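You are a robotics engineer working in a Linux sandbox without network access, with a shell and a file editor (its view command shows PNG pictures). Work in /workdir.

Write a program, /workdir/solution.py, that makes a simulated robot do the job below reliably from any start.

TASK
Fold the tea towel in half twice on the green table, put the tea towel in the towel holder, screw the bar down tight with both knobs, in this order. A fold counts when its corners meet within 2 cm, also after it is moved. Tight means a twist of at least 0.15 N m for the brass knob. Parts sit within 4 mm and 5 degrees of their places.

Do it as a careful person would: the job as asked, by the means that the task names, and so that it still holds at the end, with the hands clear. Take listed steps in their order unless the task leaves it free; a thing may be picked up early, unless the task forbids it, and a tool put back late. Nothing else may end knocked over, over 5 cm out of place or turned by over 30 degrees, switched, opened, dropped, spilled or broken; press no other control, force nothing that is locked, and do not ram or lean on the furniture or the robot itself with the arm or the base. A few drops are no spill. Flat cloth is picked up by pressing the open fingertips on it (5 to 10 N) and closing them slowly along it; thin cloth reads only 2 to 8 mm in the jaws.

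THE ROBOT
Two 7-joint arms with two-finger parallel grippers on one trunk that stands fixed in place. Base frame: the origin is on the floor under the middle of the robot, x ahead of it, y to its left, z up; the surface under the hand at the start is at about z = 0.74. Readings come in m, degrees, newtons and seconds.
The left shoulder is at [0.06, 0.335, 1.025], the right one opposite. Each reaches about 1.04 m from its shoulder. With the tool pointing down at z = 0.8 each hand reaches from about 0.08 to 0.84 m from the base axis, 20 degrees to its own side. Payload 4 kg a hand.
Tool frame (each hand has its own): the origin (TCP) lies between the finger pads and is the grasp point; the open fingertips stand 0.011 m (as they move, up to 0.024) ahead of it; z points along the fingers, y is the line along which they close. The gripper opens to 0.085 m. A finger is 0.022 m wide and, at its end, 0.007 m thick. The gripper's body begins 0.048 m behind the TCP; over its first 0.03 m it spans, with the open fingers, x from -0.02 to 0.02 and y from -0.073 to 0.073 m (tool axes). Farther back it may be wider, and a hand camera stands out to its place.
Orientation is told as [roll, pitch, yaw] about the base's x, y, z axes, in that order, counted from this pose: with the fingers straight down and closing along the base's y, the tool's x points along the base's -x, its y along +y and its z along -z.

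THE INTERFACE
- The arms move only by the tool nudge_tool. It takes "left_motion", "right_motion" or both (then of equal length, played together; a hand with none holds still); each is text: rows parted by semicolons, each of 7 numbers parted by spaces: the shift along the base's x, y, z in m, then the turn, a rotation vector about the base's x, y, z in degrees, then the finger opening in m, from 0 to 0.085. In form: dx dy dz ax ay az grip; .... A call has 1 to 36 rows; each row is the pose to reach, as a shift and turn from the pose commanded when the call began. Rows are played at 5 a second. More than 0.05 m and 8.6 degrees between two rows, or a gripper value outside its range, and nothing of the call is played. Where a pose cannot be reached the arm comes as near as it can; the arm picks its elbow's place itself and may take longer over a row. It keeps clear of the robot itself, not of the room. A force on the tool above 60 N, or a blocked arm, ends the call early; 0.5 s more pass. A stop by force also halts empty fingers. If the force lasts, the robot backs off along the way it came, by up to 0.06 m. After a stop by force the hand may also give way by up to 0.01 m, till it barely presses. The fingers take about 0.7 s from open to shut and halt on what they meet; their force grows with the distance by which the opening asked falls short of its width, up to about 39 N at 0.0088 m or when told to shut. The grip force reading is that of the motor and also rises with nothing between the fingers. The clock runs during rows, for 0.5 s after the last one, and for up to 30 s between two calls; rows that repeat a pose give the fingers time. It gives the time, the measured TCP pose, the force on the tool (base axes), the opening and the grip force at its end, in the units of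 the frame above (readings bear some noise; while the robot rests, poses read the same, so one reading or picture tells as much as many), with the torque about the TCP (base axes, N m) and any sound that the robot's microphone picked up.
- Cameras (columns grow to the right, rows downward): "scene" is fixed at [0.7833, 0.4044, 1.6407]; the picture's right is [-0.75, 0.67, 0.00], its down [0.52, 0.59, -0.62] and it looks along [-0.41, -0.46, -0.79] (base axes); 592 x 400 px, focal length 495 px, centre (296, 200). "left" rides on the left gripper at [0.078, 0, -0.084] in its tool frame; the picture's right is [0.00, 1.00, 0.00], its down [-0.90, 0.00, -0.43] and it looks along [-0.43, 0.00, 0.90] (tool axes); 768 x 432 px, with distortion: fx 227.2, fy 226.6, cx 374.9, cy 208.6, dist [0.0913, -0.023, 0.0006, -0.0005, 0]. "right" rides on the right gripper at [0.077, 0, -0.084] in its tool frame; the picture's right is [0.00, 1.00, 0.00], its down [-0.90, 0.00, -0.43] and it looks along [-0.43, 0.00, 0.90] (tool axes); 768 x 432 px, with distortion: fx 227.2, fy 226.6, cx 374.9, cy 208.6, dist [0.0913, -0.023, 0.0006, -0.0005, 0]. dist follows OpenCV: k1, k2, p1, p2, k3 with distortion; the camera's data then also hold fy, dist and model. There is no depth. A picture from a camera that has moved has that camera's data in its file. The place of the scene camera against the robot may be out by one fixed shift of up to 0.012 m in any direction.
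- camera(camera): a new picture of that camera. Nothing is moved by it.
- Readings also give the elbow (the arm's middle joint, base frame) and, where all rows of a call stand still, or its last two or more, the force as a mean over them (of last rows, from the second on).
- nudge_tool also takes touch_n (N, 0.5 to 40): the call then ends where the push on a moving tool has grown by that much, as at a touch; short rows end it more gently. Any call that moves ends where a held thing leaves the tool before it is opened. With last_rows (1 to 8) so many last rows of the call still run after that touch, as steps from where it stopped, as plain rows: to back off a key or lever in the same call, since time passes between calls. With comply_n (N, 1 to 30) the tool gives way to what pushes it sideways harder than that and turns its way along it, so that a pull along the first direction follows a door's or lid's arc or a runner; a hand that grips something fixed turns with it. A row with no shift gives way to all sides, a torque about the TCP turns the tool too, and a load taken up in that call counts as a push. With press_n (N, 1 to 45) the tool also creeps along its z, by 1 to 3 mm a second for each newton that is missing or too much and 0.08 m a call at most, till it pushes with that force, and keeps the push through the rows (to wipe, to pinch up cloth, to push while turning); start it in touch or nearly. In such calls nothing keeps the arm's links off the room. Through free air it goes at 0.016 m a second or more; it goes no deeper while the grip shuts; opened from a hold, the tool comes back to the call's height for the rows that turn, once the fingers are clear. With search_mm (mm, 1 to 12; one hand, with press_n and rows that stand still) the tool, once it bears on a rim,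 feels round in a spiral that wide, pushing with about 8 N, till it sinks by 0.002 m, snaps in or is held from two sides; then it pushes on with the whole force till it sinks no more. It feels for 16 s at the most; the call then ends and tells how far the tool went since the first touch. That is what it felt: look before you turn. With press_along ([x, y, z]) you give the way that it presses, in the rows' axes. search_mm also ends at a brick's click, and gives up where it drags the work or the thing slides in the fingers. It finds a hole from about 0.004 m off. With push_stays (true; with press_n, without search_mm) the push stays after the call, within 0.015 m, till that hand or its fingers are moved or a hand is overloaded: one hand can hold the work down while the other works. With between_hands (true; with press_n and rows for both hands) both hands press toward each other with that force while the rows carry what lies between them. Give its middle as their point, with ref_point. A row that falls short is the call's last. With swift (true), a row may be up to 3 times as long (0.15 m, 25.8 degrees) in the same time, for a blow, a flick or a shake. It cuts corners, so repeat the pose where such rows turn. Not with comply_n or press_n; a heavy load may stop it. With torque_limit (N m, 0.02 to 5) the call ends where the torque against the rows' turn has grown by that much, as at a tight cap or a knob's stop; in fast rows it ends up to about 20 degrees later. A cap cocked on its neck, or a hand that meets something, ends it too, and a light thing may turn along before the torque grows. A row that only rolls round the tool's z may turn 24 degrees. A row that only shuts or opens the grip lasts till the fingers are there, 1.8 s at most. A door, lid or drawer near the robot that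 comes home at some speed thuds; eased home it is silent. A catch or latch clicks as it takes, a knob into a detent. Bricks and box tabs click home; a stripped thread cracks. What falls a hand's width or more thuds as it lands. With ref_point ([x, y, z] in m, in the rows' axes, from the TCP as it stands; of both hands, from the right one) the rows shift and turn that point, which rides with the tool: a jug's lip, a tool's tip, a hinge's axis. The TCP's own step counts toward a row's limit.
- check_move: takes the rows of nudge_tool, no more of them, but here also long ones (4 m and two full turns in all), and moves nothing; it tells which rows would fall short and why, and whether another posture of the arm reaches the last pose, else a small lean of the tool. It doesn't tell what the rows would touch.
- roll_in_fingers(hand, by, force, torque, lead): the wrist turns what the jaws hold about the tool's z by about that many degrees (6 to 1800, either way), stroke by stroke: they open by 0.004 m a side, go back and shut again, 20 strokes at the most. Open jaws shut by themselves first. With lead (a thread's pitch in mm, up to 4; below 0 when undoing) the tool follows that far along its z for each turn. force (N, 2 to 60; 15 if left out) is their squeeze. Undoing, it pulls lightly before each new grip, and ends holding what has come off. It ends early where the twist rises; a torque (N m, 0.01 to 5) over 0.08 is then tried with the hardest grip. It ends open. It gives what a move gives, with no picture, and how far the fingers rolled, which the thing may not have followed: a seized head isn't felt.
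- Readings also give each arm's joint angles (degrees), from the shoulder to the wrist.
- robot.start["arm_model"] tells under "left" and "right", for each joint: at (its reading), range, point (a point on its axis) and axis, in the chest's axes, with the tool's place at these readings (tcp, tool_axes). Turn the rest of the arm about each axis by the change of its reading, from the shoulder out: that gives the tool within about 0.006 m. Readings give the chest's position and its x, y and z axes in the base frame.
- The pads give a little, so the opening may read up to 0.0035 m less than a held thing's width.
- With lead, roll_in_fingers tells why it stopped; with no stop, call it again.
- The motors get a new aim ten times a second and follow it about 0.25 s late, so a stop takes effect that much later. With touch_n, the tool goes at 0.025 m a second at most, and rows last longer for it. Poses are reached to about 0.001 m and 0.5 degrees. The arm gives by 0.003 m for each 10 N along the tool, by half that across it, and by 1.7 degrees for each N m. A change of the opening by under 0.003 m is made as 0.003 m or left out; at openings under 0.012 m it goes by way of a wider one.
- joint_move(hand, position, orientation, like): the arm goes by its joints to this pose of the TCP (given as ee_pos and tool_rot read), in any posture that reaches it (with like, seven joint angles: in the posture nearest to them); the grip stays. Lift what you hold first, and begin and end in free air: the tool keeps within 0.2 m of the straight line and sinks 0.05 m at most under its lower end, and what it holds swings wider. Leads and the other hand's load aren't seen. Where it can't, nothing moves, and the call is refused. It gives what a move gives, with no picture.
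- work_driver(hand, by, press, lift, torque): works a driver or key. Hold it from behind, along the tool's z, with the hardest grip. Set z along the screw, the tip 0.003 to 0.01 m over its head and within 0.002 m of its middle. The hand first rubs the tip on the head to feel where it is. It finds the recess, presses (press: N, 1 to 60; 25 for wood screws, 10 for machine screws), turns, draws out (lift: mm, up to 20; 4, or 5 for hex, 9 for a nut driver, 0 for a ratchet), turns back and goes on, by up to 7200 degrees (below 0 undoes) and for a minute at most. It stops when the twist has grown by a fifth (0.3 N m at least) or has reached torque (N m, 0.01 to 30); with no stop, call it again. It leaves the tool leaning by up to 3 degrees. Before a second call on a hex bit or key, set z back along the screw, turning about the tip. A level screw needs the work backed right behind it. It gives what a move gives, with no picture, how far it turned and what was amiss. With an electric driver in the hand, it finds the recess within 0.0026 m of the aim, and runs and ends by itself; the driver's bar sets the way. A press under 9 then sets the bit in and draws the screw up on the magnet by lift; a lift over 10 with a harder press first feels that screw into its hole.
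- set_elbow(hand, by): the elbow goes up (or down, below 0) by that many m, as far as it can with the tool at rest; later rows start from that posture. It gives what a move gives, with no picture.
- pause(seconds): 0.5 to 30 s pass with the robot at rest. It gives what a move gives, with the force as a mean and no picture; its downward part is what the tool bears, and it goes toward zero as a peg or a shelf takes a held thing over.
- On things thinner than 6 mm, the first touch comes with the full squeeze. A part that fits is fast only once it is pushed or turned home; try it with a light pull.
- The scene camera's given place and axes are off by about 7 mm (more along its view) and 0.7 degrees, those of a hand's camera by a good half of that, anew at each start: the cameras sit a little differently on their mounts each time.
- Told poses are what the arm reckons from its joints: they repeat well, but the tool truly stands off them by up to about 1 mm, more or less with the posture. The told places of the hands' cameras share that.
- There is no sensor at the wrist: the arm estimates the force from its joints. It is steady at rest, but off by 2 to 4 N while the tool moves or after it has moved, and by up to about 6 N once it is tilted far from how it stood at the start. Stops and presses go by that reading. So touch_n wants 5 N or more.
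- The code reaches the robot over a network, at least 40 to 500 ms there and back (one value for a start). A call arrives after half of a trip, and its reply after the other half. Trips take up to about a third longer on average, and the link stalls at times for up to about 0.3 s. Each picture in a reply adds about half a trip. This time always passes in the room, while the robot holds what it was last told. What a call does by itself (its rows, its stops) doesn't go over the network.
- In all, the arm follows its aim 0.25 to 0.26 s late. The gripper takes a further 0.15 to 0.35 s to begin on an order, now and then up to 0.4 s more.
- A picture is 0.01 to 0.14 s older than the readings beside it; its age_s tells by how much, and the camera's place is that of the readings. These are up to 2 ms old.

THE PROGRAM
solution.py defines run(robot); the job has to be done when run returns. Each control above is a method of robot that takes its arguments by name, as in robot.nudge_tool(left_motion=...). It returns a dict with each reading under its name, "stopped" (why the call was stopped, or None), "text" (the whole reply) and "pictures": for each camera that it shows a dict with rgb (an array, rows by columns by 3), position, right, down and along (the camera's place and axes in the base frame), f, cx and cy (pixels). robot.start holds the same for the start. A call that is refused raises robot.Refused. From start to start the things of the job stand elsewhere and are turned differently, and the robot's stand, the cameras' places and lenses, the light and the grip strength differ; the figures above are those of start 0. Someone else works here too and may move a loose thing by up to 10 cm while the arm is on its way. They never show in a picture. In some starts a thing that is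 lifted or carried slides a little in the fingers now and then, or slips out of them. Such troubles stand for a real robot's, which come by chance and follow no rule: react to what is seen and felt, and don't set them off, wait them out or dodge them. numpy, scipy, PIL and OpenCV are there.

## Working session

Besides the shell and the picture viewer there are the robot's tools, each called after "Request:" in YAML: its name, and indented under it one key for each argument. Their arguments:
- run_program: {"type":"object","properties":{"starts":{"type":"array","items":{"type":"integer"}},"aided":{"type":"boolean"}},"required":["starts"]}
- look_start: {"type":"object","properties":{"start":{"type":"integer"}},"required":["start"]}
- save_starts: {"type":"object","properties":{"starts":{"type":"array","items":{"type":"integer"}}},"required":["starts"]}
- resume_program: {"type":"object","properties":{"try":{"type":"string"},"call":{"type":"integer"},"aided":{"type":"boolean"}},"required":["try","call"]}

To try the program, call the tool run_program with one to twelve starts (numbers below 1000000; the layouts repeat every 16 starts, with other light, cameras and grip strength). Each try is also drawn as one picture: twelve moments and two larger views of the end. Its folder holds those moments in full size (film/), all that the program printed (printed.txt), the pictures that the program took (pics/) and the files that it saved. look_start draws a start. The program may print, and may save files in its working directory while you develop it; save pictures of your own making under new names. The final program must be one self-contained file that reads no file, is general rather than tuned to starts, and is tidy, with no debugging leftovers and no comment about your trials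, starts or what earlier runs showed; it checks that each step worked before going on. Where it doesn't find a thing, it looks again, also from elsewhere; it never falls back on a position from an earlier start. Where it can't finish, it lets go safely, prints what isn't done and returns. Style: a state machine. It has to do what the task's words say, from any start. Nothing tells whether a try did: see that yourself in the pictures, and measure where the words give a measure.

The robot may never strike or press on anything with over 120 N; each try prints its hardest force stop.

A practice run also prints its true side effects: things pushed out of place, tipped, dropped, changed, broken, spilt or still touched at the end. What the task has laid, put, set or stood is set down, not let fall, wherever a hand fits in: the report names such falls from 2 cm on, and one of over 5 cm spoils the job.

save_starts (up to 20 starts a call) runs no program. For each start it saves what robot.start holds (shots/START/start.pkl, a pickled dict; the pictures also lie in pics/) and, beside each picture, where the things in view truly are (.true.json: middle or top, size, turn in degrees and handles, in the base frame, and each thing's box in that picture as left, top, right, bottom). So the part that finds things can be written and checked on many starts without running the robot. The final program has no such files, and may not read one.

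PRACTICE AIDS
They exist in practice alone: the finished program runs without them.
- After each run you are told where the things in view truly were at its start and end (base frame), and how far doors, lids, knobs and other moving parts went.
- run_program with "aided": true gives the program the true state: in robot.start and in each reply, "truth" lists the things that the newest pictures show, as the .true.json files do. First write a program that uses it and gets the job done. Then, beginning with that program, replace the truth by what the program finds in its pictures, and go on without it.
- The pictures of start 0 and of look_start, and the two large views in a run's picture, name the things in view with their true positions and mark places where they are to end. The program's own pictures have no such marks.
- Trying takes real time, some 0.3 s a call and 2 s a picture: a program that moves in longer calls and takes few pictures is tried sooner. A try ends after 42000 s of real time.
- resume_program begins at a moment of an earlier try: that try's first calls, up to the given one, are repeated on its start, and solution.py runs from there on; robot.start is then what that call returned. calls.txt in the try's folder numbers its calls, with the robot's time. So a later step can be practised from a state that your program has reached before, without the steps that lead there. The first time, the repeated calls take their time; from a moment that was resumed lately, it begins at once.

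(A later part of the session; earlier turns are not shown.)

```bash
        """Lift a pinched edge by these shifts and bring it over the place where the cloth leaves the table."""
        arms, paths = self.arms, {}
        for hand, rise in shifts.items():
            start = level(arms.tip(hand), TABLE)
            paths[hand] = [tip_pose(start + shift, rots[hand])
                           for shift in rise + [rise[-1] + 0.07 * t * toward for t in shares(4)]]
        stopped = arms.play(paths)
        if stopped or not all(arms.holds(hand) for hand in shifts):
            back = {hand: [tip_pose(level(arms.tip(hand), TABLE + 0.006) - 0.9 * (arms.tip(hand)[2] - TABLE) * toward,
                                    rots[hand])] for hand in shifts}
            arms.play(back, step=0.02)
            raise Trouble(stopped or 'the cloth slipped from the fingers')

    def corner_below(self, hand, toward, outward, span):
        """The corner of the part still on the table that this hand's corner is to meet."""
        near = level(self.arms.tip(hand) + 0.85 * span * toward + 0.02 * outward, TABLE + 0.001)
        return Outline(self.arms.look(hand), near, (0.14, 0.14)).corner(toward, outward)

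    def top_corner(self, towel):
        return top_corner(towel.views, self.patches['far', RIGHT], towel.far[LEFT] + 0.004 * UP,
                          -towel.forward, -towel.left)

    def clear_away(self, towel, margin, way_to=None):
        """Park a bar or knob that lies on the towel or in the way; returns whether one was moved."""
        def in_the_way(point):
            return towel.clearance(point) < margin + KNOB_WIDTH / 2

        def in_the_lane(point):
            return way_to and abs(way_to.local(point)[0]) < 0.15 and 0 < way_to.local(point)[1] < way_to.local(towel.centre)[1]

        knobs = find_knobs(towel.views, WORK_CENTRE, WORK_HALF)
        for knob in knobs:
            if in_the_way(knob) or in_the_lane(knob):
                self.arms.travel({LEFT: self.overview()[LEFT]})
                self.find_holder()
                self.take_knob(knob, [other for other in knobs if other is not knob])
                self.park_knob()
                return True
        plan = towel.outline.plan
        if min(map(towel.clearance, plan.place(np.argwhere(plan.foreign())[::7])), default=1) > margin:
            return False
        bar = self.find_bar()
        if not any(in_the_way(bar.at(along)) for along in np.linspace(-0.5, 0.5, 30) * STUD_SPAN):
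            return False
        if bar.centre is not None and self.find_holder().local(bar.centre)[1] > HOLDER_WIDTH / 2 + 0.045:
            self.take_bar(self.find_bar())
            self.park_bar()
            return True
        return False

    # ------------------------------------------------------------ steps with the bar and the knobs

    def grasp(self, pose, width):
        """Go down around a thing, shut on it and lift it."""
        arms = self.arms
        if arms.lower({RIGHT: pose}) and arms.pos(RIGHT)[2] > pose[0][2] + 0.004:
            raise Trouble('the fingers met something on the way down')
        arms.jaws(RIGHT, width + 0.007, width - 0.002, 0, 0)
        if abs(arms.gap(RIGHT) - width) > 0.0035:
            arms.jaws(RIGHT, *[pose[2]] * 3)
            raise Trouble('the fingers did not close on the part')
        arms.rise([RIGHT])

    def release(self, hand):
        arms = self.arms
        if arms.asked[hand] == 0:
            arms.jaws(hand, 0.03, 0.036, 0.036)
        arms.rise([hand], TABLE + 0.125)

    def set_down(self, point, rot):
        arms = self.arms
        arms.travel({RIGHT: (level(point, TABLE + GRASP_HEIGHT + 0.025), rot, 0.0)})
        arms.lower({RIGHT: (level(point, TABLE + GRASP_HEIGHT - 0.004), rot, 0.0)})
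        self.release(RIGHT)

    def watch_pose(self, part):
        """From here the left camera sees both ends of a bar that the right hand is over."""
        return level(part.centre + 0.2 * LEFTWARD, TABLE + 0.2), lean(facing(LEFTWARD), LEFTWARD, 12), WIDE

    def take_bar(self, bar):
        arms = self.arms
        pose = level(bar.centre, bar.centre[2] - BAR_HEIGHT + GRASP_HEIGHT), facing(bar.forward), 0.04
        arms.travel({RIGHT: shifted(pose, 0.03 * UP)})
        again = arms.seek('the bar', lambda views: find_bar(views, bar.centre, (0.28, 0.24), bar.centre[2]),
                          {LEFT: self.watch_pose(bar)})
        if distance(again.centre, bar.centre) > 0.006 or abs(heading(again.forward) - heading(bar.forward)) > 2:
            raise Trouble('the bar has moved')
        bar.bias = again.centre - bar.centre
        self.grasp(pose, BAR_WIDTH)

    def bar_in_hand(self, bar):
        """How far the held bar has slid along itself, sunk and pitched in the fingers."""
        arms = self.arms
        forward = -arms.rot(RIGHT)[:, 0]
        expected = arms.pos(RIGHT) - (GRASP_HEIGHT - BAR_HEIGHT) * UP
        view = arms.look(LEFT)[0]
        spots = holes(Map([view], expected, (0.2, 0.06), forward))
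        ends = []
        for end in (-1, 1):
            hole = expected + end * STUD_SPAN / 2 * forward
            spot = min(spots, key=lambda spot: distance(spot, hole), default=None)
            if spot is None or distance(spot, hole) > 0.04:
                return 0.0, 0.0, 0.0
            ray = spot - bar.bias - view.place
            ends.append(view.place + ray * ((expected - view.place) @ left_of(forward)) / (ray @ left_of(forward)))
        offset = np.mean(ends, axis=0) - expected
        pitch = np.degrees(np.arcsin((ends[0][2] - ends[1][2]) / STUD_SPAN))
        print('bar in hand', offset, pitch)
        return (offset @ forward if abs(offset @ forward) > 0.0012 else 0.0, -offset[2], pitch if abs(pitch) > 0.8 else 0.0)

    def park_bar(self):
        self.set_down(self.holder.at(0, HOLDER_WIDTH / 2 + 0.036), facing(self.holder.forward))

    def find_loose_knob(self):
        """The nearest knob that is not on a stud, and the others."""
        def find(views):
            knobs = [knob for knob in find_knobs(views, WORK_CENTRE, WORK_HALF)
                     if all(distance(knob, views[0].on_table(self.holder.at(end * STUD_SPAN / 2, 0, TABLE + STUD_TOP))) > 0.03
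                            for end in (-1, 1) if end not in self.free_ends)]
            knobs.sort(key=lambda knob: -knob[0])
            return (knobs[0], knobs[1:]) if knobs else None

        self.arms.travel({LEFT: eye_pose(self.holder.at(0, 0.36), 0.2)})
        return self.arms.seek('a knob', find, {RIGHT: eye_pose(np.array([0.66, -0.28, 0]), 0.22, -LEFTWARD)})

    def take_knob(self, knob, others):
        arms, holder = self.arms, self.holder
        base = TABLE + (TRAY_FLOOR + 0.006) * np.all(np.abs(holder.local(knob)) < (TRAY_LENGTH / 2, TRAY_WIDTH / 2))

        def find(views):
            return min(find_knobs(views[:1], knob, (0.13, 0.13), base), key=lambda k: distance(k, knob), default=None)

        def room(direction):
            """How free the two fingers are, with a little liking for the plain way round."""
            fingers = [knob + side * 0.023 * left_of(direction) + along * direction
                       for side in (-1, 1) for along in (-0.01, 0.01)]
            gaps = [distance(finger, other) - KNOB_WIDTH / 2 for finger in fingers for other in others]
            gaps += [abs((np.abs(holder.local(finger)) - (STUD_SPAN / 2, HOLDER_WIDTH / 2)).max()) - 0.007
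                     for finger in fingers]
            return min(*gaps, 0.016) - 0.00005 * abs(heading(direction))

        knob = arms.seek('the knob', find, {RIGHT: eye_pose(knob, 0.115)})
        direction = max((turn(UP, angle) @ AHEAD for angle in range(-90, 91, 15)), key=room)
        pose = level(knob, base + GRASP_HEIGHT), facing(direction), 0.04
        arms.travel({RIGHT: shifted(pose, 0.024 * UP)})
        again = find(arms.look(RIGHT))
        if again is None or distance(again, knob) > 0.005:
            raise Trouble('the knob has moved')
        self.grasp(pose, KNOB_WIDTH)

    def park_knob(self):
        arms = self.arms
        places = [self.holder.at(HOLDER_LENGTH / 2 + 0.06, left) for left in (0.0, 0.07, -0.06)]
        arms.travel({RIGHT: shifted(eye_pose(places[0], 0.16), 0.03 * AHEAD, 0.0)})
        taken = find_knobs(arms.look(RIGHT), places[0], (0.1, 0.15))
        self.set_down(max(places, key=lambda place: min([distance(place, knob) for knob in taken] + [0.06])), facing(AHEAD))

    def steady_holder(self, end):
        """Press on the holder's other end wall with the left hand, so that it cannot turn with the knob."""
        arms, holder = self.arms, self.holder
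        spot = holder.at(-end * STUD_SPAN / 2, HOLDER_WIDTH / 2 - 0.022, TABLE + END_WALL)
        toward = unit(level(np.array([0.06, 0.335, 0]) - spot))
        pose = tip_pose(spot, facing(LEFTWARD), toward, 20 if end < 0 else 5)
        self.hold_pose = pose

    def hold_down(self):
        arms, pose = self.arms, self.hold_pose
        arms.travel({LEFT: shifted(pose, 0.015 * UP)})
        if not arms.lower({LEFT: shifted(pose, -0.004 * UP)}, force=6):
            raise Trouble('the left hand missed the holder')
        arms.press([LEFT], 12, press_along=[0, 0, -1], push_stays=True)

    def screw_down(self):
        arms, turned = self.arms, 0.0
        self.hold_down()
        for _ in range(6):
            reply = arms.state = arms.robot.roll_in_fingers(hand=RIGHT, by=1800, force=15, torque=TIGHT, lead=THREAD_LEAD_MM)
            arms.asked[RIGHT] = arms.gap(RIGHT)
            if 'twist at the wrist rose' in reply['text']:
                return
            if 'nothing' in reply['text']:
                break
        raise Trouble('the knob did not come tight')


def run(robot):
    Job(robot).run()
E
grep -h 'NOTE' runs/011_start0/printed.txt | cut -c1-330 | head -30; grep -h 'rolled' runs/011_start0/printed.txt | cut -c1-220 | head
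```

```text
   NOTE stopped in row 10 (right hand): the force on the tool changed by as much as was asked; the commanded pose now lies on the row's line, as far along as the tool got
   NOTE stopped in row 4 (right hand): the force on the tool changed by as much as was asked; the commanded pose now lies on the row's line, as far along as the tool got
   NOTE the right tool went since the first touch: [-0.0004, -0.0035, -0.0005]
   NOTE stopped in row 6 (right hand): it sank and bears again, or is held from two sides; the commanded pose is now the measured one
   NOTE fingers rolled: 720.0
   NOTE strokes: 5
   NOTE fingers rolled: 940.0
   NOTE strokes: 6
   NOTE fingers rolled: 523.0
   NOTE strokes: 5
   NOTE stopped: the twist at the wrist rose to the torque asked for
   NOTE stopped in row 4 (right hand): the force on the tool changed by as much as was asked; the commanded pose now lies on the row's line, as far along as the tool got
   NOTE the right tool went since the first touch: [-0.0027, 0.0003, -0.0059]
   NOTE stopped in row 6 (right hand): it sank and bears again, or is held from two sides; the commanded pose is now the measured one
   NOTE fingers rolled: 720.0
   NOTE strokes: 5
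   NOTE fingers rolled: 900.0
   NOTE strokes: 6
   NOTE fingers rolled: 552.0
   NOTE strokes: 6
   NOTE stopped: the twist at the wrist rose to the torque asked for
   NOTE fingers rolled: 720.0
   rolled t=98 [0.3712, -0.2663, 0.824] [0.1, -0.7, 0.2] F [1.2, -1.0, 0.5] T [0.23, 0.15, 0.04] gap 0.036 q7 -144.3
   NOTE fingers rolled: 940.0
   rolled t=171 [0.3718, -0.266, 0.8206] [0.3, -0.4, -39.7] F [1.2, -0.4, 0.7] T [0.06, 0.25, -0.04] gap 0.0347 q7 -174.2
   NOTE fingers rolled: 523.0
   rolled t=226 [0.3713, -0.2656, 0.8194] [-0.1, -0.8, 12.4] F [0.8, -0.4, 0.8] T [0.19, 0.17, -0.06] gap 0.0347 q7 -132.3
   NOTE fingers rolled: 720.0
   rolled t=300 [0.656, -0.265, 0.8234] [-0.4, -0.4, -0.3] F [0.3, -0.8, -0.3] T [0.15, 0.07, 0.01] gap 0.0347 q7 -162.8
   NOTE fingers rolled: 900.0
   rolled t=371 [0.6553, -0.2652, 0.8205] [-0.5, 0.5, -0.2] F [0.6, -0.9, 1.6] T [0.27, 0.09, 0.0] gap 0.0347 q7 -163.3
```

```bash
cd /workdir; ls; ls src dev; wc -l src/*.py; cat src/a_head.py
```

```text
__pycache__
dev
pics
runs
shots
solution.py
src
start0
summ.py
dev:
base.py
c1.py
c2.py
c3.py
c4.py
crop.py
cs.sh
e1.py
e10.py
e11.py
e12.py
e13.py
e2.py
e3.py
e4.py
e5.py
e6.py
e7.py
e8.py
e9.py
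gp.py
ik.py
lk.py
mont.py
nth.sh
off.py
ph.py
rep.py
see0.py
st.py
t1.py
t2.py
t3.py
t4.py
t5.py
t6.py

src:
a_head.py
b_vis.py
c_parts.py
d_arms.py
e_cloth.py
f_job.py
   92 src/a_head.py
  312 src/b_vis.py
  103 src/c_parts.py
  161 src/d_arms.py
   86 src/e_cloth.py
  568 src/f_job.py
 1322 total
"""Fold the tea towel twice, put it in the holder and screw the bar down with both knobs."""
import cv2
import numpy as np
from scipy import ndimage
from scipy.optimize import least_squares
from scipy.spatial import cKDTree
from scipy.spatial.transform import Rotation
from scipy.stats import theilslopes

LEFT, RIGHT = 'left', 'right'
HANDS = (LEFT, RIGHT)
SIDE = {LEFT: 1, RIGHT: -1}
AHEAD, LEFTWARD, UP = np.eye(3)
TOOL_DOWN = np.diag([-1.0, 1.0, -1.0])
WIDE = 0.085                # full opening of the jaws
TIP = 0.024                 # the shut fingertips stand this far ahead of the TCP
TABLE = 0.74

# The make of the parts, in m; heights count from the table.
HOLDER_LENGTH, HOLDER_WIDTH = 0.298, 0.218
TRAY_LENGTH, TRAY_WIDTH = 0.270, 0.206
TRAY_FLOOR, END_WALL, STUD_TOP = 0.008, 0.038, 0.065
STUD_SPAN = 0.284
BAR_LENGTH, BAR_WIDTH, BAR_HEIGHT = 0.306, 0.022, 0.016
KNOB_WIDTH, KNOB_HEIGHT = 0.024, 0.018
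THREAD_LEAD_MM = 1.0


class Trouble(Exception):
    """A step did not go as meant; the job looks again and goes on from what it sees."""


class GiveUp(Exception):
    """The job cannot be finished."""


# ---------------------------------------------------------------- geometry

def unit(vector):
    return np.asarray(vector, float) / np.linalg.norm(vector)


def level(point, z=0.0):
    """The point with its height replaced."""
    return np.array([point[0], point[1], z], float)


def distance(a, b):
    """Distance seen from above."""
    return float(np.hypot(a[0] - b[0], a[1] - b[1]))


def left_of(direction):
    return np.cross(UP, direction)


def heading(direction):
    return float(np.degrees(np.arctan2(direction[1], direction[0])))


def turn(axis, degrees):
    return Rotation.from_rotvec(unit(axis) * degrees, degrees=True).as_matrix()


def facing(direction):
    """Fingers down, closing across this direction, with the camera on that side."""
    return turn(UP, 180 + heading(direction)) @ TOOL_DOWN


def lean(rot, toward, degrees):
    """The orientation with the wrist leaning toward a level direction."""
    return turn(left_of(toward), degrees) @ rot


def reach(gap):
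    """How far the fingertips stand ahead of the TCP at this opening."""
    return 0.0571 * np.sqrt(1 - ((gap / 2 - 0.0049) / 0.0571) ** 2) - 0.0329


def shares(count):
    """Equal steps from just after 0 up to 1."""
    return np.arange(1, count + 1) / count


def disc(radius):
    size = 2 * int(round(radius)) + 1
    return cv2.getStructuringElement(cv2.MORPH_ELLIPSE, (size, size))


def morph(mask, operation, radius):
    return cv2.morphologyEx(mask.astype(np.uint8), operation, disc(radius)) > 0
```

```bash
cd /workdir; cat src/b_vis.py
```

```text
# ---------------------------------------------------------------- pictures

def hand_hulls(pos, rot, gap):
    """Corner points of convex pieces that together cover a hand."""
    def piece(*slices):
        return pos + np.array([[x, y, z] for xs, ys, z in slices for x in xs for y in ys]) @ rot.T

    tip, half = reach(gap), gap / 2
    pieces = [piece(((-0.04, 0.04), (-0.05, 0.05), -0.06), ((-0.05, 0.05), (-0.05, 0.05), -0.3))]
    for s in (-1, 1):
        heel = ((-0.018, 0.018), (s * (half - 0.004), s * (half + 0.024)), tip - 0.04)
        pieces.append(piece(((-0.014, 0.014), (s * (half - 0.003), s * (half + 0.011)), tip + 0.003), heel))
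        pieces.append(piece(heel, ((-0.024, 0.024), (s * 0.005, s * 0.075), -0.075)))
    return pieces


class Lens:
    """What is learnt about a hand camera: the error of its mount, and the table's colour in it."""
    SPREAD = np.array([0.003, 0.003, 0.007, 0.005, 0.005, 0.005])

    def __init__(self):
        self.error = np.zeros(6)        # shift and turn
        self.table = None


class View:
    """A picture as redness, blueness and lightness, each counted from the table's."""

    def __init__(self, picture, lens, hulls):
        self.lens, self.hulls = lens, hulls
        self.told_place = np.array(picture['position'], float)
        self.told_axes = Rotation.from_matrix([picture['right'], picture['down'], picture['along']]).as_matrix()
        self.matrix = np.array([[picture['f'], 0, picture['cx']], [0, picture['fy'], picture['cy']], [0, 0, 1]])
        self.dist = np.array(picture['dist'], float)
        logs = np.log(cv2.GaussianBlur(picture['rgb'].astype(np.float32), (0, 0), 0.6) + 4)
        colour = np.dstack([logs[..., 0] - logs[..., 1], logs[..., 2] - logs[..., 1], logs[..., 1]])
        if lens.table is None:
            lit = colour[:len(colour) // 2].reshape(-1, 3)
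            lit = lit[lit[:, 2] > np.percentile(lit[:, 2], 80) - 0.7]
            lens.table = np.median(lit[lit[:, 0] < np.percentile(lit[:, 0], 4) + 0.07], axis=0)
        self.colour = colour - lens.table

    @property
    def place(self):
        return self.told_place + self.lens.error[:3] @ self.told_axes

    @property
    def axes(self):
        return Rotation.from_rotvec(self.lens.error[3:]).as_matrix() @ self.told_axes

    def pixels(self, points):
        """Where points show in the picture; far outside it for those that do not."""
        local = ((points - self.place) @ self.axes.T).astype(np.float32)
        depth = np.maximum(local[..., 2], 1e-3)
        x, y = local[..., 0] / depth, local[..., 1] / depth
        k1, k2, p1, p2, _ = self.dist
        r2 = x * x + y * y
        radial = 1 + r2 * (k1 + r2 * k2)
        u = (x * radial + 2 * p1 * x * y + p2 * (r2 + 2 * x * x)) * self.matrix[0, 0] + self.matrix[0, 2]
        v = (y * radial + 2 * p2 * x * y + p1 * (r2 + 2 * y * y)) * self.matrix[1, 1] + self.matrix[1, 2]
        return np.where(r2 < 2.6, u, -100).astype(np.float32), v.astype(np.float32)

    def undistorted(self, pixels):
        return cv2.undistortPoints(np.reshape(pixels, (-1, 1, 2)), self.matrix, self.dist).reshape(-1, 2)

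    def on_plane(self, undistorted, z):
        """Where these rays meet a level plane."""
        rays = np.column_stack([undistorted, np.ones(len(undistorted))]) @ self.axes
        return self.place + rays * ((z - self.place[2]) / rays[:, 2:])

    def red_checks(self):
        """Rays through the middles of the towel's whole dark red checks."""
        red, blue, light = np.moveaxis(self.colour, 2, 0)
        dark_red = (red > 0.52) & (blue > -0.45 * red) & (light + red > -0.9)
        cloth = dark_red | ((red > 0.07) & (blue > -0.1) & (light > -0.7))
        labels, _ = ndimage.label(dark_red)
        found = []
        for number, (rows, columns) in enumerate(ndimage.find_objects(labels), 1):
            box = np.s_[rows.start - 3:rows.stop + 3, columns.start - 3:columns.stop + 3]
            blob = labels[box] == number
            whole = blob.shape == (rows.stop - rows.start + 6, columns.stop - columns.start + 6)
            if whole and 12 <= blob.sum() <= 900 and cloth[box].mean() > 0.97:
                depth = 1 - np.exp(-red[box])
                weight = np.clip(depth - (0.3 + np.percentile(depth[blob], 80)) / 2 + 0.06, 0, 0.12)
                row, column = ndimage.center_of_mass(weight)
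                found.append([columns.start - 3 + column, rows.start - 3 + row])
        return self.undistorted(np.array(found)) if found else np.zeros((0, 2))


def calibrate(views):
    """Fit the error of a camera's mount so that all its views put the red checks in the same places.

    Returns whether they now agree."""
    rays = [view.red_checks() for view in views]

    def checks(errors):
        views[0].lens.error = errors * Lens.SPREAD
        return [view.on_plane(ray, TABLE + 0.001)[:, :2] for view, ray in zip(views, rays)]

    def misfit(errors, pairs):
        spots = checks(errors)
        return np.concatenate([np.einsum('nij,nj->ni', weight, spots[i][a] - spots[j][b]).ravel()
                               for i, j, a, b, weight in pairs] + [1.5 * errors])

    errors = np.zeros(6)
    for gate, noise in ((0.018, 0.003), (0.007, 0.0008), (0.005, 0.0003)):
        spots, pairs = checks(errors), []
        for i, j in zip(*np.triu_indices(len(views), 1)):
            gaps, nearest = cKDTree(spots[j]).query(spots[i])
            mine = np.flatnonzero(gaps < gate)
            if len(mine) > 3:
                # A wrinkle's height moves a check along the parallax only, so that way counts less.
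                slant = [(spots[i][mine] - v.place[:2]) / (v.place[2] - TABLE) for v in (views[i], views[j])]
                size = np.linalg.norm(slant[0] - slant[1], axis=1, keepdims=True) + 1e-9
                way = (slant[0] - slant[1]) / size
                weight = np.stack([way / np.hypot(noise, 0.0008 * size), way[:, ::-1] * [1, -1] / noise], 1)
                pairs.append((i, j, mine, nearest[mine], weight))
        if len(pairs) < len(views) - 1:
            checks(0 * errors)
            return False
        fit = least_squares(misfit, errors, args=(pairs,), loss='cauchy', max_nfev=12)
        errors = fit.x
    checks(errors)
    return np.percentile(np.abs(fit.fun[1:-len(errors):2]), 70) * noise < 0.0008


class Map:
    """Views laid together on a level plane; rows run along `forward`, columns along `across`."""

    def __init__(self, views, centre, half, forward=AHEAD, across=None, step=0.001):
        self.step = step
        self.frame = np.array([forward, left_of(forward) if across is None else across])
        self.origin = centre - np.asarray(half) @ self.frame
        shape = np.round(2 * np.asarray(half) / step).astype(int) + 1
        grid = self.place(np.moveaxis(np.indices(shape), 0, 2))
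        colour = np.zeros((*shape, 3), np.float32)
        slant = np.full(shape, np.inf)
        for view in views:
            u, v = view.pixels(grid)
            rows, columns = view.colour.shape[:2]
            shown = (u > 1) & (u < columns - 2) & (v > 1) & (v < rows - 2) & ~self.hidden(view, shape)
            own = np.hypot(grid[..., 0] - view.place[0], grid[..., 1] - view.place[1]) + 0.3 * view.place[2]
            better = shown & (own < slant)
            colour[better] = cv2.remap(view.colour, u, v, cv2.INTER_LINEAR)[better]
            slant[better] = own[better]
        self.seen = np.isfinite(slant)
        self.red, self.blue, self.light = np.moveaxis(colour, 2, 0)

    def place(self, cells):
        return self.origin + (np.asarray(cells, float) * self.step) @ self.frame

    def cells(self, points):
        return (points - self.origin) @ self.frame.T / self.step

    def fill(self, mask, points):
        corners = np.clip(self.cells(points)[:, ::-1], -20000, 20000).astype(np.int32)
        cv2.fillConvexPoly(mask, cv2.convexHull(corners), 1)

    def hidden(self, view, shape):
        """The part of the plane that the hands hide from this view."""
        mask, eye = np.zeros(shape, np.uint8), view.place
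        for hull in view.hulls:
            drop = np.maximum(eye[2] - hull[:, 2:], 0.01)
            self.fill(mask, eye + (hull - eye) * (eye[2] - self.origin[2]) / drop)
        return mask > 0

    def morph(self, mask, operation, radius):
        return morph(mask, operation, radius / self.step)

    def within(self, mask, radius):
        return cv2.distanceTransform((~mask).astype(np.uint8), cv2.DIST_L2, 5) * self.step < radius

    def mean_near(self, values, mask, radius):
        """The values' mean over the masked cells around each cell."""
        size = (2 * int(radius / self.step) + 1,) * 2
        weight = cv2.blur(mask.astype(np.float32), size)
        return cv2.blur(np.where(mask, values, 0).astype(np.float32), size) / np.maximum(weight, 1e-6)

    def green(self):
        return self.seen & (self.red < 0.08) & (self.blue > -0.3) & (self.light > -1.6)

    def brass(self):
        return self.seen & (self.red > 0.15) & (self.blue < -0.62) & (self.light > -1.6)

    def whites(self):
        """The towel's white squares: pale patches near dark red checks."""
        dark_red = self.seen & (self.red > 0.55) & (self.blue > -0.3 * self.red) & (self.light + self.red > -1.0)
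        pale = self.seen & (self.red > 0.08) & (self.red < 0.26) & (self.blue > -0.11) & (self.light > -0.75)
        return self.morph(pale, cv2.MORPH_OPEN, 0.003) & self.within(self.morph(dark_red, cv2.MORPH_OPEN, 0.002), 0.045)

    def brownness(self, white):
        """How much yellower and darker each cell is than towel cloth of its redness would be."""
        tint = self.blue - self.mean_near(self.blue, white, 0.03)
        shade = self.light + self.red - self.mean_near(self.light + self.red, white, 0.03) + 0.45 * (self.red - 0.15)
        return -tint - 0.15 * np.minimum(shade, 0) - 0.25 * np.maximum(self.red - 0.4, 0)

    def cloth(self, leeway):
        """The towel: its white squares and the stripes around them."""
        white = self.whites()
        core = self.morph(white, cv2.MORPH_CLOSE, 0.012)
        striped = self.seen & self.within(core, 0.026) & (self.red > 0.08) & (self.brownness(white) < leeway)
        mask = self.morph(core | striped, cv2.MORPH_CLOSE, 0.002)
        return ndimage.binary_fill_holes(self.morph(mask, cv2.MORPH_OPEN, 0.002))

    def foreign(self):
        """What is neither table nor towel."""
        white = self.whites()
        other = ~self.within(white, 0.026) | (self.brownness(white) > 0.09)
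        return self.morph(self.seen & (self.red > 0.22) & other, cv2.MORPH_OPEN, 0.004)


# ---------------------------------------------------------------- the towel

class Outline:
    """The rim of the towel as far as the views show it."""

    def __init__(self, views, centre, half, in_tray=False):
        plan = Map(views, centre, half)
        labels, _ = ndimage.label(plan.cloth(0.19 if in_tray else 0.075))
        sizes = np.bincount(labels.ravel(), minlength=2)[1:]
        if sizes.max() * plan.step ** 2 < 0.004:
            raise Trouble('the towel is not in view')
        self.plan, self.mask = plan, labels == 1 + sizes.argmax()
        rim = self.mask & ~ndimage.binary_erosion(self.mask)
        clear = ndimage.binary_erosion(plan.seen, iterations=4)
        self.points, self.clear = plan.place(np.argwhere(rim)), clear[rim]

    def profile(self, near, outward, start, end):
        """The outermost rim points in strips along an edge, as (along, outward) from a point."""
        along, out = (self.points - near) @ left_of(outward), (self.points - near) @ outward
        found = []
        for low in np.arange(min(start, end), max(start, end), 0.003):
            strip = np.flatnonzero((along >= low) & (along < low + 0.003) & (np.abs(out) < 0.05))
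            if len(strip) and self.clear[strip[out[strip].argmax()]]:
                outer = strip[out[strip] > out[strip].max() - 0.002]
                found.append([along[outer].mean(), out[outer].mean()])
        if len(found) < max(4, abs(end - start) / 0.003 / 3):
            raise Trouble('an edge of the towel is hidden')
        return np.array(found)

    def edge(self, near, outward, start=-0.012, end=0.012):
        """The point of an edge that lies outward or inward of a point, and the edge's outward direction."""
        along, out = self.profile(near, outward, start, end).T
        slope = theilslopes(out, along)[0]
        return near + outward * np.median(out - slope * along), unit(outward - slope * left_of(outward))

    def corner(self, one, other):
        """The corner between the edges that face these two ways."""
        best = (self.points @ (one + other)).argmax()
        if not self.clear[best]:
            raise Trouble('a corner of the towel is hidden')
        rough, normals, offsets = self.points[best], [UP], [self.points[best][2]]
        for outward, beside in ((one, other), (other, one)):
            inward = -np.sign(beside @ left_of(outward))
            point, normal = self.edge(rough, outward, 0.005 * inward, 0.055 * inward)
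            normals.append(normal)
            offsets.append(normal @ point)
        return np.linalg.solve(normals, offsets)

    def forward(self):
        """The direction of those edges that run most nearly away from the robot."""
        angle = cv2.minAreaRect((1000 * self.points[:, :2]).astype(np.float32))[2]
        return turn(UP, (angle + 45) % 90 - 45) @ AHEAD


class Towel:
    """The outer corners of the towel as it lies, flat or folded."""

    def __init__(self, outline):
        self.outline = outline
        forward = outline.forward()
        self.near = {hand: outline.corner(-forward, SIDE[hand] * left_of(forward)) for hand in HANDS}
        self.far = {hand: outline.corner(forward, SIDE[hand] * left_of(forward)) for hand in HANDS}
        along = sum(self.far[hand] - self.near[hand] for hand in HANDS) / 2
        self.forward, self.length = unit(along), np.linalg.norm(along)
        self.left = left_of(self.forward)
        self.width = sum(ends[LEFT] - ends[RIGHT] for ends in (self.near, self.far)) @ self.left / 2
        self.corners = np.array([self.near[RIGHT], self.far[RIGHT], self.far[LEFT], self.near[LEFT]])
        self.centre = self.corners.mean(axis=0)

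    def clearance(self, point):
        """How far a point lies outside the towel."""
        rim = (1000 * self.corners[:, :2]).astype(np.float32)
        return -cv2.pointPolygonTest(rim, (1000 * point[0], 1000 * point[1]), True) / 1000


PATCH = 0.046               # the side of the piece of pattern by which a corner is known


def stripes(views, corner, lengthwise, crosswise, start, end):
    """The redness of the cloth from a corner inward."""
    middle, half = (start + end) / 2, (end - start) / 2
    plan = Map(views, corner + middle * (lengthwise + crosswise), (half, half), lengthwise, crosswise)
    return np.clip(plan.red, 0.12, 0.6)


def top_corner(views, patch, outer, lengthwise, crosswise):
    """Where the top layer's own corner lies, by the pattern seen at that corner of the flat towel."""
    start, peaks = -0.008, []
    for angle in range(-15, 16, 3):
        axes = turn(UP, angle) @ lengthwise, turn(UP, angle) @ crosswise
        score = cv2.matchTemplate(stripes(views, outer, *axes, start, 0.1), patch, cv2.TM_CCOEFF_NORMED)
        for cell in np.argwhere((score == ndimage.maximum_filter(score, 15)) & (score > 0.4)):
            peaks.append((score[tuple(cell)], outer + (start - 0.002 + 0.001 * cell) @ np.array(axes)))
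    if not peaks:
        raise Trouble('the top corner of the towel cannot be made out')
    # The pattern repeats, so of the good matches the outermost is the corner.
    good = [peak for peak in peaks if peak[0] > 0.8 * max(score for score, _ in peaks)]
    outermost = min(good, key=lambda peak: (peak[1] - outer) @ (lengthwise + crosswise))[1]
    return max((peak for peak in good if distance(peak[1], outermost) < 0.015), key=lambda peak: peak[0])[1]
```

```bash
cd /workdir; cat src/c_parts.py
```

```text
# ---------------------------------------------------------------- the rigid parts

class Part:
    """Where a long part lies: its middle and the direction of its length."""

    def __init__(self, near_end, far_end):
        self.centre = (near_end + far_end) / 2
        self.forward = unit(level(far_end - near_end))
        self.left = left_of(self.forward)
        self.span = distance(near_end, far_end)

    def at(self, forward=0.0, left=0.0, z=TABLE):
        return level(self.centre + forward * self.forward + left * self.left, z)

    def local(self, point):
        return np.array([self.forward, self.left]) @ (point - self.centre)


def blobs(plan, mask, smallest, largest):
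    """The middles and cells of the mask's roundish pieces whose width lies in a range."""
    labels, _ = ndimage.label(mask)
    for number, box in enumerate(ndimage.find_objects(labels), 1):
        cells = np.argwhere(labels[box] == number) + [box[0].start, box[1].start]
        if smallest < 2 * plan.step * np.sqrt(len(cells) / np.pi) < largest:
            narrow, long = np.linalg.eigvalsh(np.cov(cells.T))
            if long < 4 * narrow:
                yield plan.place(cells.mean(axis=0)), cells


def holes(plan):
    """Black spots of the size of the bar's holes, in brown wood."""
    light = plan.light + plan.red
    around = cv2.morphologyEx(np.where(plan.seen, light, -3), cv2.MORPH_CLOSE, disc(0.006 / plan.step))
    darker = np.where(plan.seen, around - light, 0)
    black = darker > np.maximum(0.35, 0.5 * ndimage.maximum_filter(darker, int(0.008 / plan.step)))
    brown = plan.mean_near(plan.red > 0.2, plan.seen & (darker < 0.2), 0.007)
    return [spot for spot, cells in blobs(plan, black, 0.004, 0.011) if brown[tuple(cells.T)].mean() > 0.75]


def find_bar(views, centre, half, z):
    """The bar, by its two holes and the dark wood between them, or None."""
    plan = Map(views, level(centre, z), half)
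    spots, best = sorted(holes(plan), key=lambda spot: spot[0]), (0.7, None)
    wooden = (plan.red > 0.2) & (plan.blue > -0.62) & (plan.blue < 0.03)
    for i, j in zip(*np.triu_indices(len(spots), 1)):
        if abs(distance(spots[i], spots[j]) - STUD_SPAN) < 0.025:
            line = tuple(np.round(plan.cells(np.linspace(spots[i], spots[j], 60)[4:-4])).astype(int).T)
            share = wooden[line].sum() / max(plan.seen[line].sum(), 20) - abs(distance(spots[i], spots[j]) - STUD_SPAN)
            if share > best[0]:
                best = share, Part(spots[i], spots[j])
    return best[1]


def find_knobs(views, centre, half, base=TABLE):
    """The middles of the brass knobs that stand on a level."""
    plan = Map(views, level(centre, base + KNOB_HEIGHT / 2), half)
    brass = ndimage.binary_fill_holes(plan.morph(plan.brass(), cv2.MORPH_CLOSE, 0.001))
    clear = ndimage.binary_erosion(plan.seen, iterations=2)
    return [spot for spot, cells in blobs(plan, plan.morph(brass, cv2.MORPH_OPEN, 0.005), 0.019, 0.038)
            if clear[tuple(cells.T)].all()]


def find_holder(views, centre, half):
    """The holder, as the oblong of its size with light wood along the rim and table around it, or None."""
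    step, best = 0.002, (0.3, None)
    inside = np.ones((int(HOLDER_LENGTH / step), int(HOLDER_WIDTH / step)), np.uint8)
    depth = ndimage.distance_transform_edt(np.pad(inside, 6))
    rim, ring = (depth > 0) & (depth < 7), depth == 0
    template = (rim / rim.sum() - ring / ring.sum()).astype(np.float32)
    plan = Map(views, level(centre, TABLE + 0.7 * END_WALL), half, step=step)
    wood = plan.seen & (plan.red > 0.18) & (plan.blue < -0.14) & (plan.blue > -0.95)
    contrast = (wood.astype(np.float32) - plan.green()) / 2
    middle = (np.array(contrast.shape) - 1) / 2
    for angle in np.arange(-30, 30.1, 1.5):
        warp = cv2.getRotationMatrix2D(tuple(middle[::-1]), -angle, 1)
        turned = cv2.warpAffine(contrast, warp, contrast.shape[::-1])
        _, score, _, corner = cv2.minMaxLoc(cv2.matchTemplate(turned, template, cv2.TM_CCORR))
        if score > best[0]:
            cell = np.array(corner) + (np.array(template.shape[::-1]) - 1) / 2
            spot = plan.place((cv2.invertAffineTransform(warp) @ [*cell, 1])[::-1])
            reach_out = turn(UP, angle) @ AHEAD * STUD_SPAN / 2
            best = score, Part(spot - reach_out, spot + reach_out)
    return best[1]


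def find_stud(view, near, base):
    """The steel stud that stands on wood near a point, seen from above, or None."""
    plan = Map([view], level(near, (base + TABLE + STUD_TOP) / 2), (0.024, 0.024), step=0.00025)
    wood = plan.seen & (plan.red > 0.24)
    if wood.mean() < 0.1:
        return None
    woodiness = np.clip((plan.red - 0.12) / (np.median(plan.red[wood]) - 0.12), 0, 0.9)
    radius = plan.step * np.hypot(*np.mgrid[-22:23, -22:23])
    spot, ring = radius < 0.0026, (radius > 0.0036) & (radius < 0.0054)
    score = cv2.filter2D(woodiness, -1, ring / ring.sum() - spot / spot.sum())
    score *= plan.mean_near(plan.red, plan.seen, 0.0012) > 0.05
    score *= ndimage.binary_erosion(plan.seen, iterations=22)
    if score.max() < 0.35:
        return None
    labels, _ = ndimage.label(score > 0.7 * score.max())
    return plan.place(ndimage.center_of_mass(labels == labels.flat[score.argmax()]))
```

```bash
cd /workdir; cat src/d_arms.py; cat src/e_cloth.py
```

```text
# ---------------------------------------------------------------- the arms
# A pose is (place of the TCP, orientation, opening); a path is a list of poses.

def tip_pose(tip, rot, toward=AHEAD, tilt=0.0, gap=0.0):
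    """The pose that has the shut fingertips at a point and the wrist leaning one way."""
    rot = lean(rot, toward, tilt)
    return tip - TIP * rot[:, 2], rot, gap


def eye_pose(point, height, direction=AHEAD):
    """The pose that has the camera straight over a point and the TCP at a height over the table."""
    return level(point - 0.078 * direction, TABLE + height), facing(direction), WIDE


def shifted(pose, shift, gap=None):
    return pose[0] + shift, pose[1], pose[2] if gap is None else gap


def turn_between(first, second):
    return Rotation.from_matrix(second @ first.T).as_rotvec(degrees=True)


class Arms:
    """Moves the hands and takes pictures with them."""
    CLEAR_HEIGHT = TABLE + 0.11

    def __init__(self, robot):
        self.robot, self.state = robot, robot.start
        self.asked = {hand: min(WIDE, self.gap(hand)) for hand in HANDS}
        self.lenses = {hand: Lens() for hand in HANDS}

    def pos(self, hand):
        return np.array(self.state[hand + '_ee_pos'], float)

    def rot(self, hand):
        return Rotation.from_euler('xyz', self.state[hand + '_tool_rot'], degrees=True).as_matrix() @ TOOL_DOWN

    def gap(self, hand):
        return float(self.state[hand + '_finger_gap'])

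    def tip(self, hand):
        return self.pos(hand) + TIP * self.rot(hand)[:, 2]

    def pose(self, hand):
        return self.pos(hand), self.rot(hand), self.asked[hand]

    def holds(self, hand):
        return self.asked[hand] == 0 and self.gap(hand) > 0.0012

    def play(self, paths, step=0.045, angle=8.0, **options):
        """Play paths together, in rows no longer than the step and angle; returns why they were stopped, if so."""
        rows = {hand: [self.pose(hand)] for hand in paths}
        for index in range(max(map(len, paths.values()))):
            legs = {hand: (rows[hand][-1], path[min(index, len(path) - 1)]) for hand, path in paths.items()}
            count = max(max(np.linalg.norm(b[0] - a[0]) / step, np.linalg.norm(turn_between(a[1], b[1])) / angle, 1)
                        for a, b in legs.values())
            for hand, (a, b) in legs.items():
                rows[hand] += [(a[0] + t * (b[0] - a[0]),
                                Rotation.from_rotvec(t * turn_between(a[1], b[1]), degrees=True).as_matrix() @ a[1],
                                a[2] + t * (b[2] - a[2])) for t in shares(int(np.ceil(count)))]
        for first in range(1, max(map(len, rows.values())), 36):
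            motions = {hand + '_motion': self.as_text(hand, rows[hand][first:first + 36]) for hand in paths}
            self.state = self.robot.nudge_tool(**motions, **options)
            self.asked.update({hand: rows[hand][first:first + 36][-1][2] for hand in paths})
            if self.state['stopped']:
                return self.state['stopped']
        return None

    def as_text(self, hand, rows):
        pos, rot = self.pos(hand), self.rot(hand)
        return '; '.join(' '.join(f'{value:.5f}' for value in (*(p - pos), *turn_between(rot, r), np.clip(g, 0, WIDE)))
                         for p, r, g in rows)

    def follow(self, paths, **options):
        """Play paths that must reach their ends."""
        stopped = self.play(paths, **options)
        if stopped:
            raise Trouble(stopped)
        for hand, path in paths.items():
            if np.linalg.norm(self.pos(hand) - path[-1][0]) > 0.012:
                raise Trouble(f'the {hand} hand fell short of its aim')

    def move(self, poses, **options):
        self.follow({hand: [pose] for hand, pose in poses.items()}, **options)

    def rise(self, hands, height=CLEAR_HEIGHT):
        low = {hand: [shifted(self.pose(hand), UP * (height - self.pos(hand)[2]))]
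               for hand in hands if self.pos(hand)[2] < height - 0.006}
        if low:
            self.follow(low, step=0.03)

    def roll(self, rots):
        """Roll the hands about their fingers toward these orientations, the way that unwinds the wrists."""
        paths = {}
        for hand, rot in rots.items():
            now, goal = (heading(-r[:, 0]) for r in (self.rot(hand), rot))
            unwound = SIDE[hand] * self.state[hand + '_joint angles'][6] + goal - 180
            by = (goal - now - unwound + 180) % 360 - 180 + unwound
            if abs(by) > 40 and self.rot(hand)[2, 2] < -0.999:
                paths[hand] = [(self.pos(hand), turn(self.rot(hand)[:, 2], -by * t) @ self.rot(hand), self.asked[hand])
                               for t in shares(int(abs(by) / 22) + 1)]
        if paths:
            self.follow(paths, angle=23)

    def travel(self, poses):
        """Go to these poses over the top of everything on the table."""
        self.rise([hand for hand, pose in poses.items() if distance(self.pos(hand), pose[0]) > 0.04])
        self.roll({hand: pose[1] for hand, pose in poses.items() if not self.holds(hand)})
        paths = {}
        for hand, pose in poses.items():
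            above = max(0.0, min(self.CLEAR_HEIGHT, self.pos(hand)[2]) - pose[0][2])
            paths[hand] = [shifted(pose, UP * above), pose] if above else [pose]
        self.follow(paths)

    def lower(self, poses, force=7):
        """Go gently to these poses; returns whether a hand met something on the way."""
        stopped = self.play({hand: [pose] for hand, pose in poses.items()}, step=0.005, touch_n=force)
        if stopped and 'left the tool' in stopped:
            raise Trouble(stopped)
        return bool(stopped)

    def press(self, hands, force, rows=7, **options):
        return self.play({hand: [self.pose(hand)] * rows for hand in hands}, press_n=force, **options)

    def jaws(self, hand, *gaps):
        return self.play({hand: [shifted(self.pose(hand), 0, gap) for gap in gaps]})

    def view(self, hand, picture):
        hulls = [hull for h in HANDS for hull in hand_hulls(self.pos(h), self.rot(h), self.gap(h))]
        return View(picture, self.lenses[hand], hulls)

    def look(self, *hands):
        """Pictures from these hands, taken again until the hand is at rest."""
        views = []
        for hand in hands:
            for _ in range(4):
                before = self.pos(hand), self.rot(hand)
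                self.state = self.robot.camera(camera=hand)
                if (np.linalg.norm(self.pos(hand) - before[0]) < 0.0006
                        and np.linalg.norm(turn_between(before[1], self.rot(hand))) < 0.25):
                    break
            views.append(self.view(hand, self.state['pictures'][hand]))
        return views

    def seek(self, what, find, poses, look_here_first=False):
        """Look from these poses, then from around them, until `find` makes something of the views."""
        views, why = [], f'{what} cannot be found'
        shifts = [(0, 0, 0), (0, 0, 0.06), (-0.06, 0, 0.04), (0, 0.06, 0.04), (0.04, -0.05, 0.04)]
        for shift in [None] * look_here_first + shifts:
            try:
                if shift is not None:
                    self.travel({hand: shifted(pose, np.array(shift)) for hand, pose in poses.items()})
                views = self.look(*poses) + views
                found = find(views)
                if found is not None:
                    return found
            except Trouble as trouble:
                why = str(trouble)
        raise Trouble(why)


# ---------------------------------------------------------------- handling cloth

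class Pinch:
    """A way to take cloth at an edge: the inner fingertip pins it, the outer one sweeps the edge up against it."""

    def __init__(self, thickness, force, most_lean, spare, least_gap):
        self.thickness, self.force, self.most_lean = thickness, force, most_lean
        self.spare, self.least_gap = spare, least_gap

    def pose(self, pin, inward, rot, gap):
        """The pose with the inner fingertip at the pin and the outer one beside the cloth, lower by its thickness."""
        tilt = min(self.most_lean, np.degrees(np.arcsin(min(1, self.thickness / (gap + 0.007)))))
        rot = lean(rot, -inward, tilt)
        outward = -rot[:, 1] * np.sign(rot[:, 1] @ inward)
        return pin + outward * gap / 2 - rot[:, 2] * reach(gap), rot, gap

    def sweep(self, arms, hand, inward, rot, gaps):
        """Poses for these openings that keep the inner fingertip where it is."""
        pos, now = arms.pos(hand), arms.rot(hand)
        start = self.pose(0, inward, rot, gaps[0])
        poses = [self.pose(0, inward, rot, max(gap, 0.006)) for gap in gaps[1:]]
        return [(pos + p - start[0], r @ start[1].T @ now, g) for p, r, g in poses]

    def take(self, arms, edges, depths, inward, rots, base=TABLE):
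        """Pinch the cloth, each hand at a depth inside its point of the edge."""
        starts = {hand: self.pose(level(edge + depths[hand] * inward, base + self.thickness), inward, rots[hand],
                                  depths[hand] + self.spare) for hand, edge in edges.items()}
        arms.move({hand: shifted(pose, 0.025 * UP) for hand, pose in starts.items()}, step=0.03)
        if arms.lower({hand: shifted(pose, 0.003 * UP) for hand, pose in starts.items()}, force=9):
            if any(arms.pos(hand)[2] > pose[0][2] + 0.009 for hand, pose in starts.items()):
                raise Trouble('something lies under the fingers')
        arms.press(edges, self.force)
        gaps = {hand: pose[2] for hand, pose in starts.items()}
        for _ in range(3):
            count = max(2, round(max(gaps.values()) / 0.004))
            paths = {}
            for hand, gap in gaps.items():
                # The jaws answer later than the arm, so their orders run ahead of it.
                steps = np.arange(2 * count + 4)
                sweep = self.sweep(arms, hand, inward, rots[hand], gap * np.maximum(1 - steps / 2 / count, 0))
                orders = gap * np.maximum(1 - (steps[1:] // 2 + 1) / count, 0)
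                paths[hand] = [shifted(pose, 0, order) for pose, order in zip(sweep, orders)]
            stopped = arms.play(paths)
            gaps = {hand: arms.gap(hand) for hand in edges}
            if not stopped:
                break
        if not all(self.least_gap < gap < 0.018 for gap in gaps.values()):
            self.undo(arms, starts, inward, rots)
            raise Trouble('the fingers did not get the cloth')

    def undo(self, arms, starts, inward, rots):
        """Open the way they shut, so that the edge lies down again."""
        paths = {}
        for hand, start in starts.items():
            path = self.sweep(arms, hand, inward, rots[hand], np.linspace(max(arms.gap(hand), 0.008), start[2], 8))
            paths[hand] = [shifted(pose, 0.003 * UP) for pose in path] + [shifted(path[-1], 0.03 * UP)]
        arms.play(paths, step=0.01)


def lay_path(start, end, toward, rot, tilt, count):
    """Bring a held edge forward and down, the wrist leaning ahead more and more."""
    forward = (end - start) @ toward * toward
    return [tip_pose(start + (end - start - forward) * t + forward * (1 - (1 - t) ** 1.25), rot, toward, tilt * t)
            for t in shares(count)]


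def slip_off_path(tip, toward, rot, tilt, gap, sweep, rise):
    """Open a little, slide the lower finger out from under the edge and come upright."""
    def height(opening, angle):
        return UP * opening / 2 * np.sin(np.radians(angle))

    path = [tip_pose(tip + height(g, tilt), rot, toward, tilt, g) for g in (0.012, 0.018, gap, gap)]
    path += [tip_pose(tip + toward * sweep * t + UP * rise * t + height(gap, tilt * (1 - t)),
                      rot, toward, tilt * (1 - t), gap) for t in shares(6)]
    return path + [tip_pose(tip + toward * sweep + UP * z, rot, gap=gap) for z in (0.015, 0.04, 0.07, 0.1)]


def lift_off_path(tip, toward, rot, tilt, gap=0.034):
    """Open with the lower finger at rest, and lift straight up."""
    back = UP * np.sin(np.radians(tilt)) - toward * np.cos(np.radians(tilt))
    path = [tip_pose(tip + back * (g - 0.006) / 2, rot, toward, tilt, g) for g in (0.014, 0.022, gap, gap, gap)]
    opened = tip + back * (gap - 0.006) / 2
    path += [tip_pose(opened + UP * z, rot, toward, tilt, gap) for z in (0.006, 0.012, 0.02, 0.03, 0.045, 0.06)]
    return path + [tip_pose(tip + UP * 0.11, rot, gap=gap)]
```

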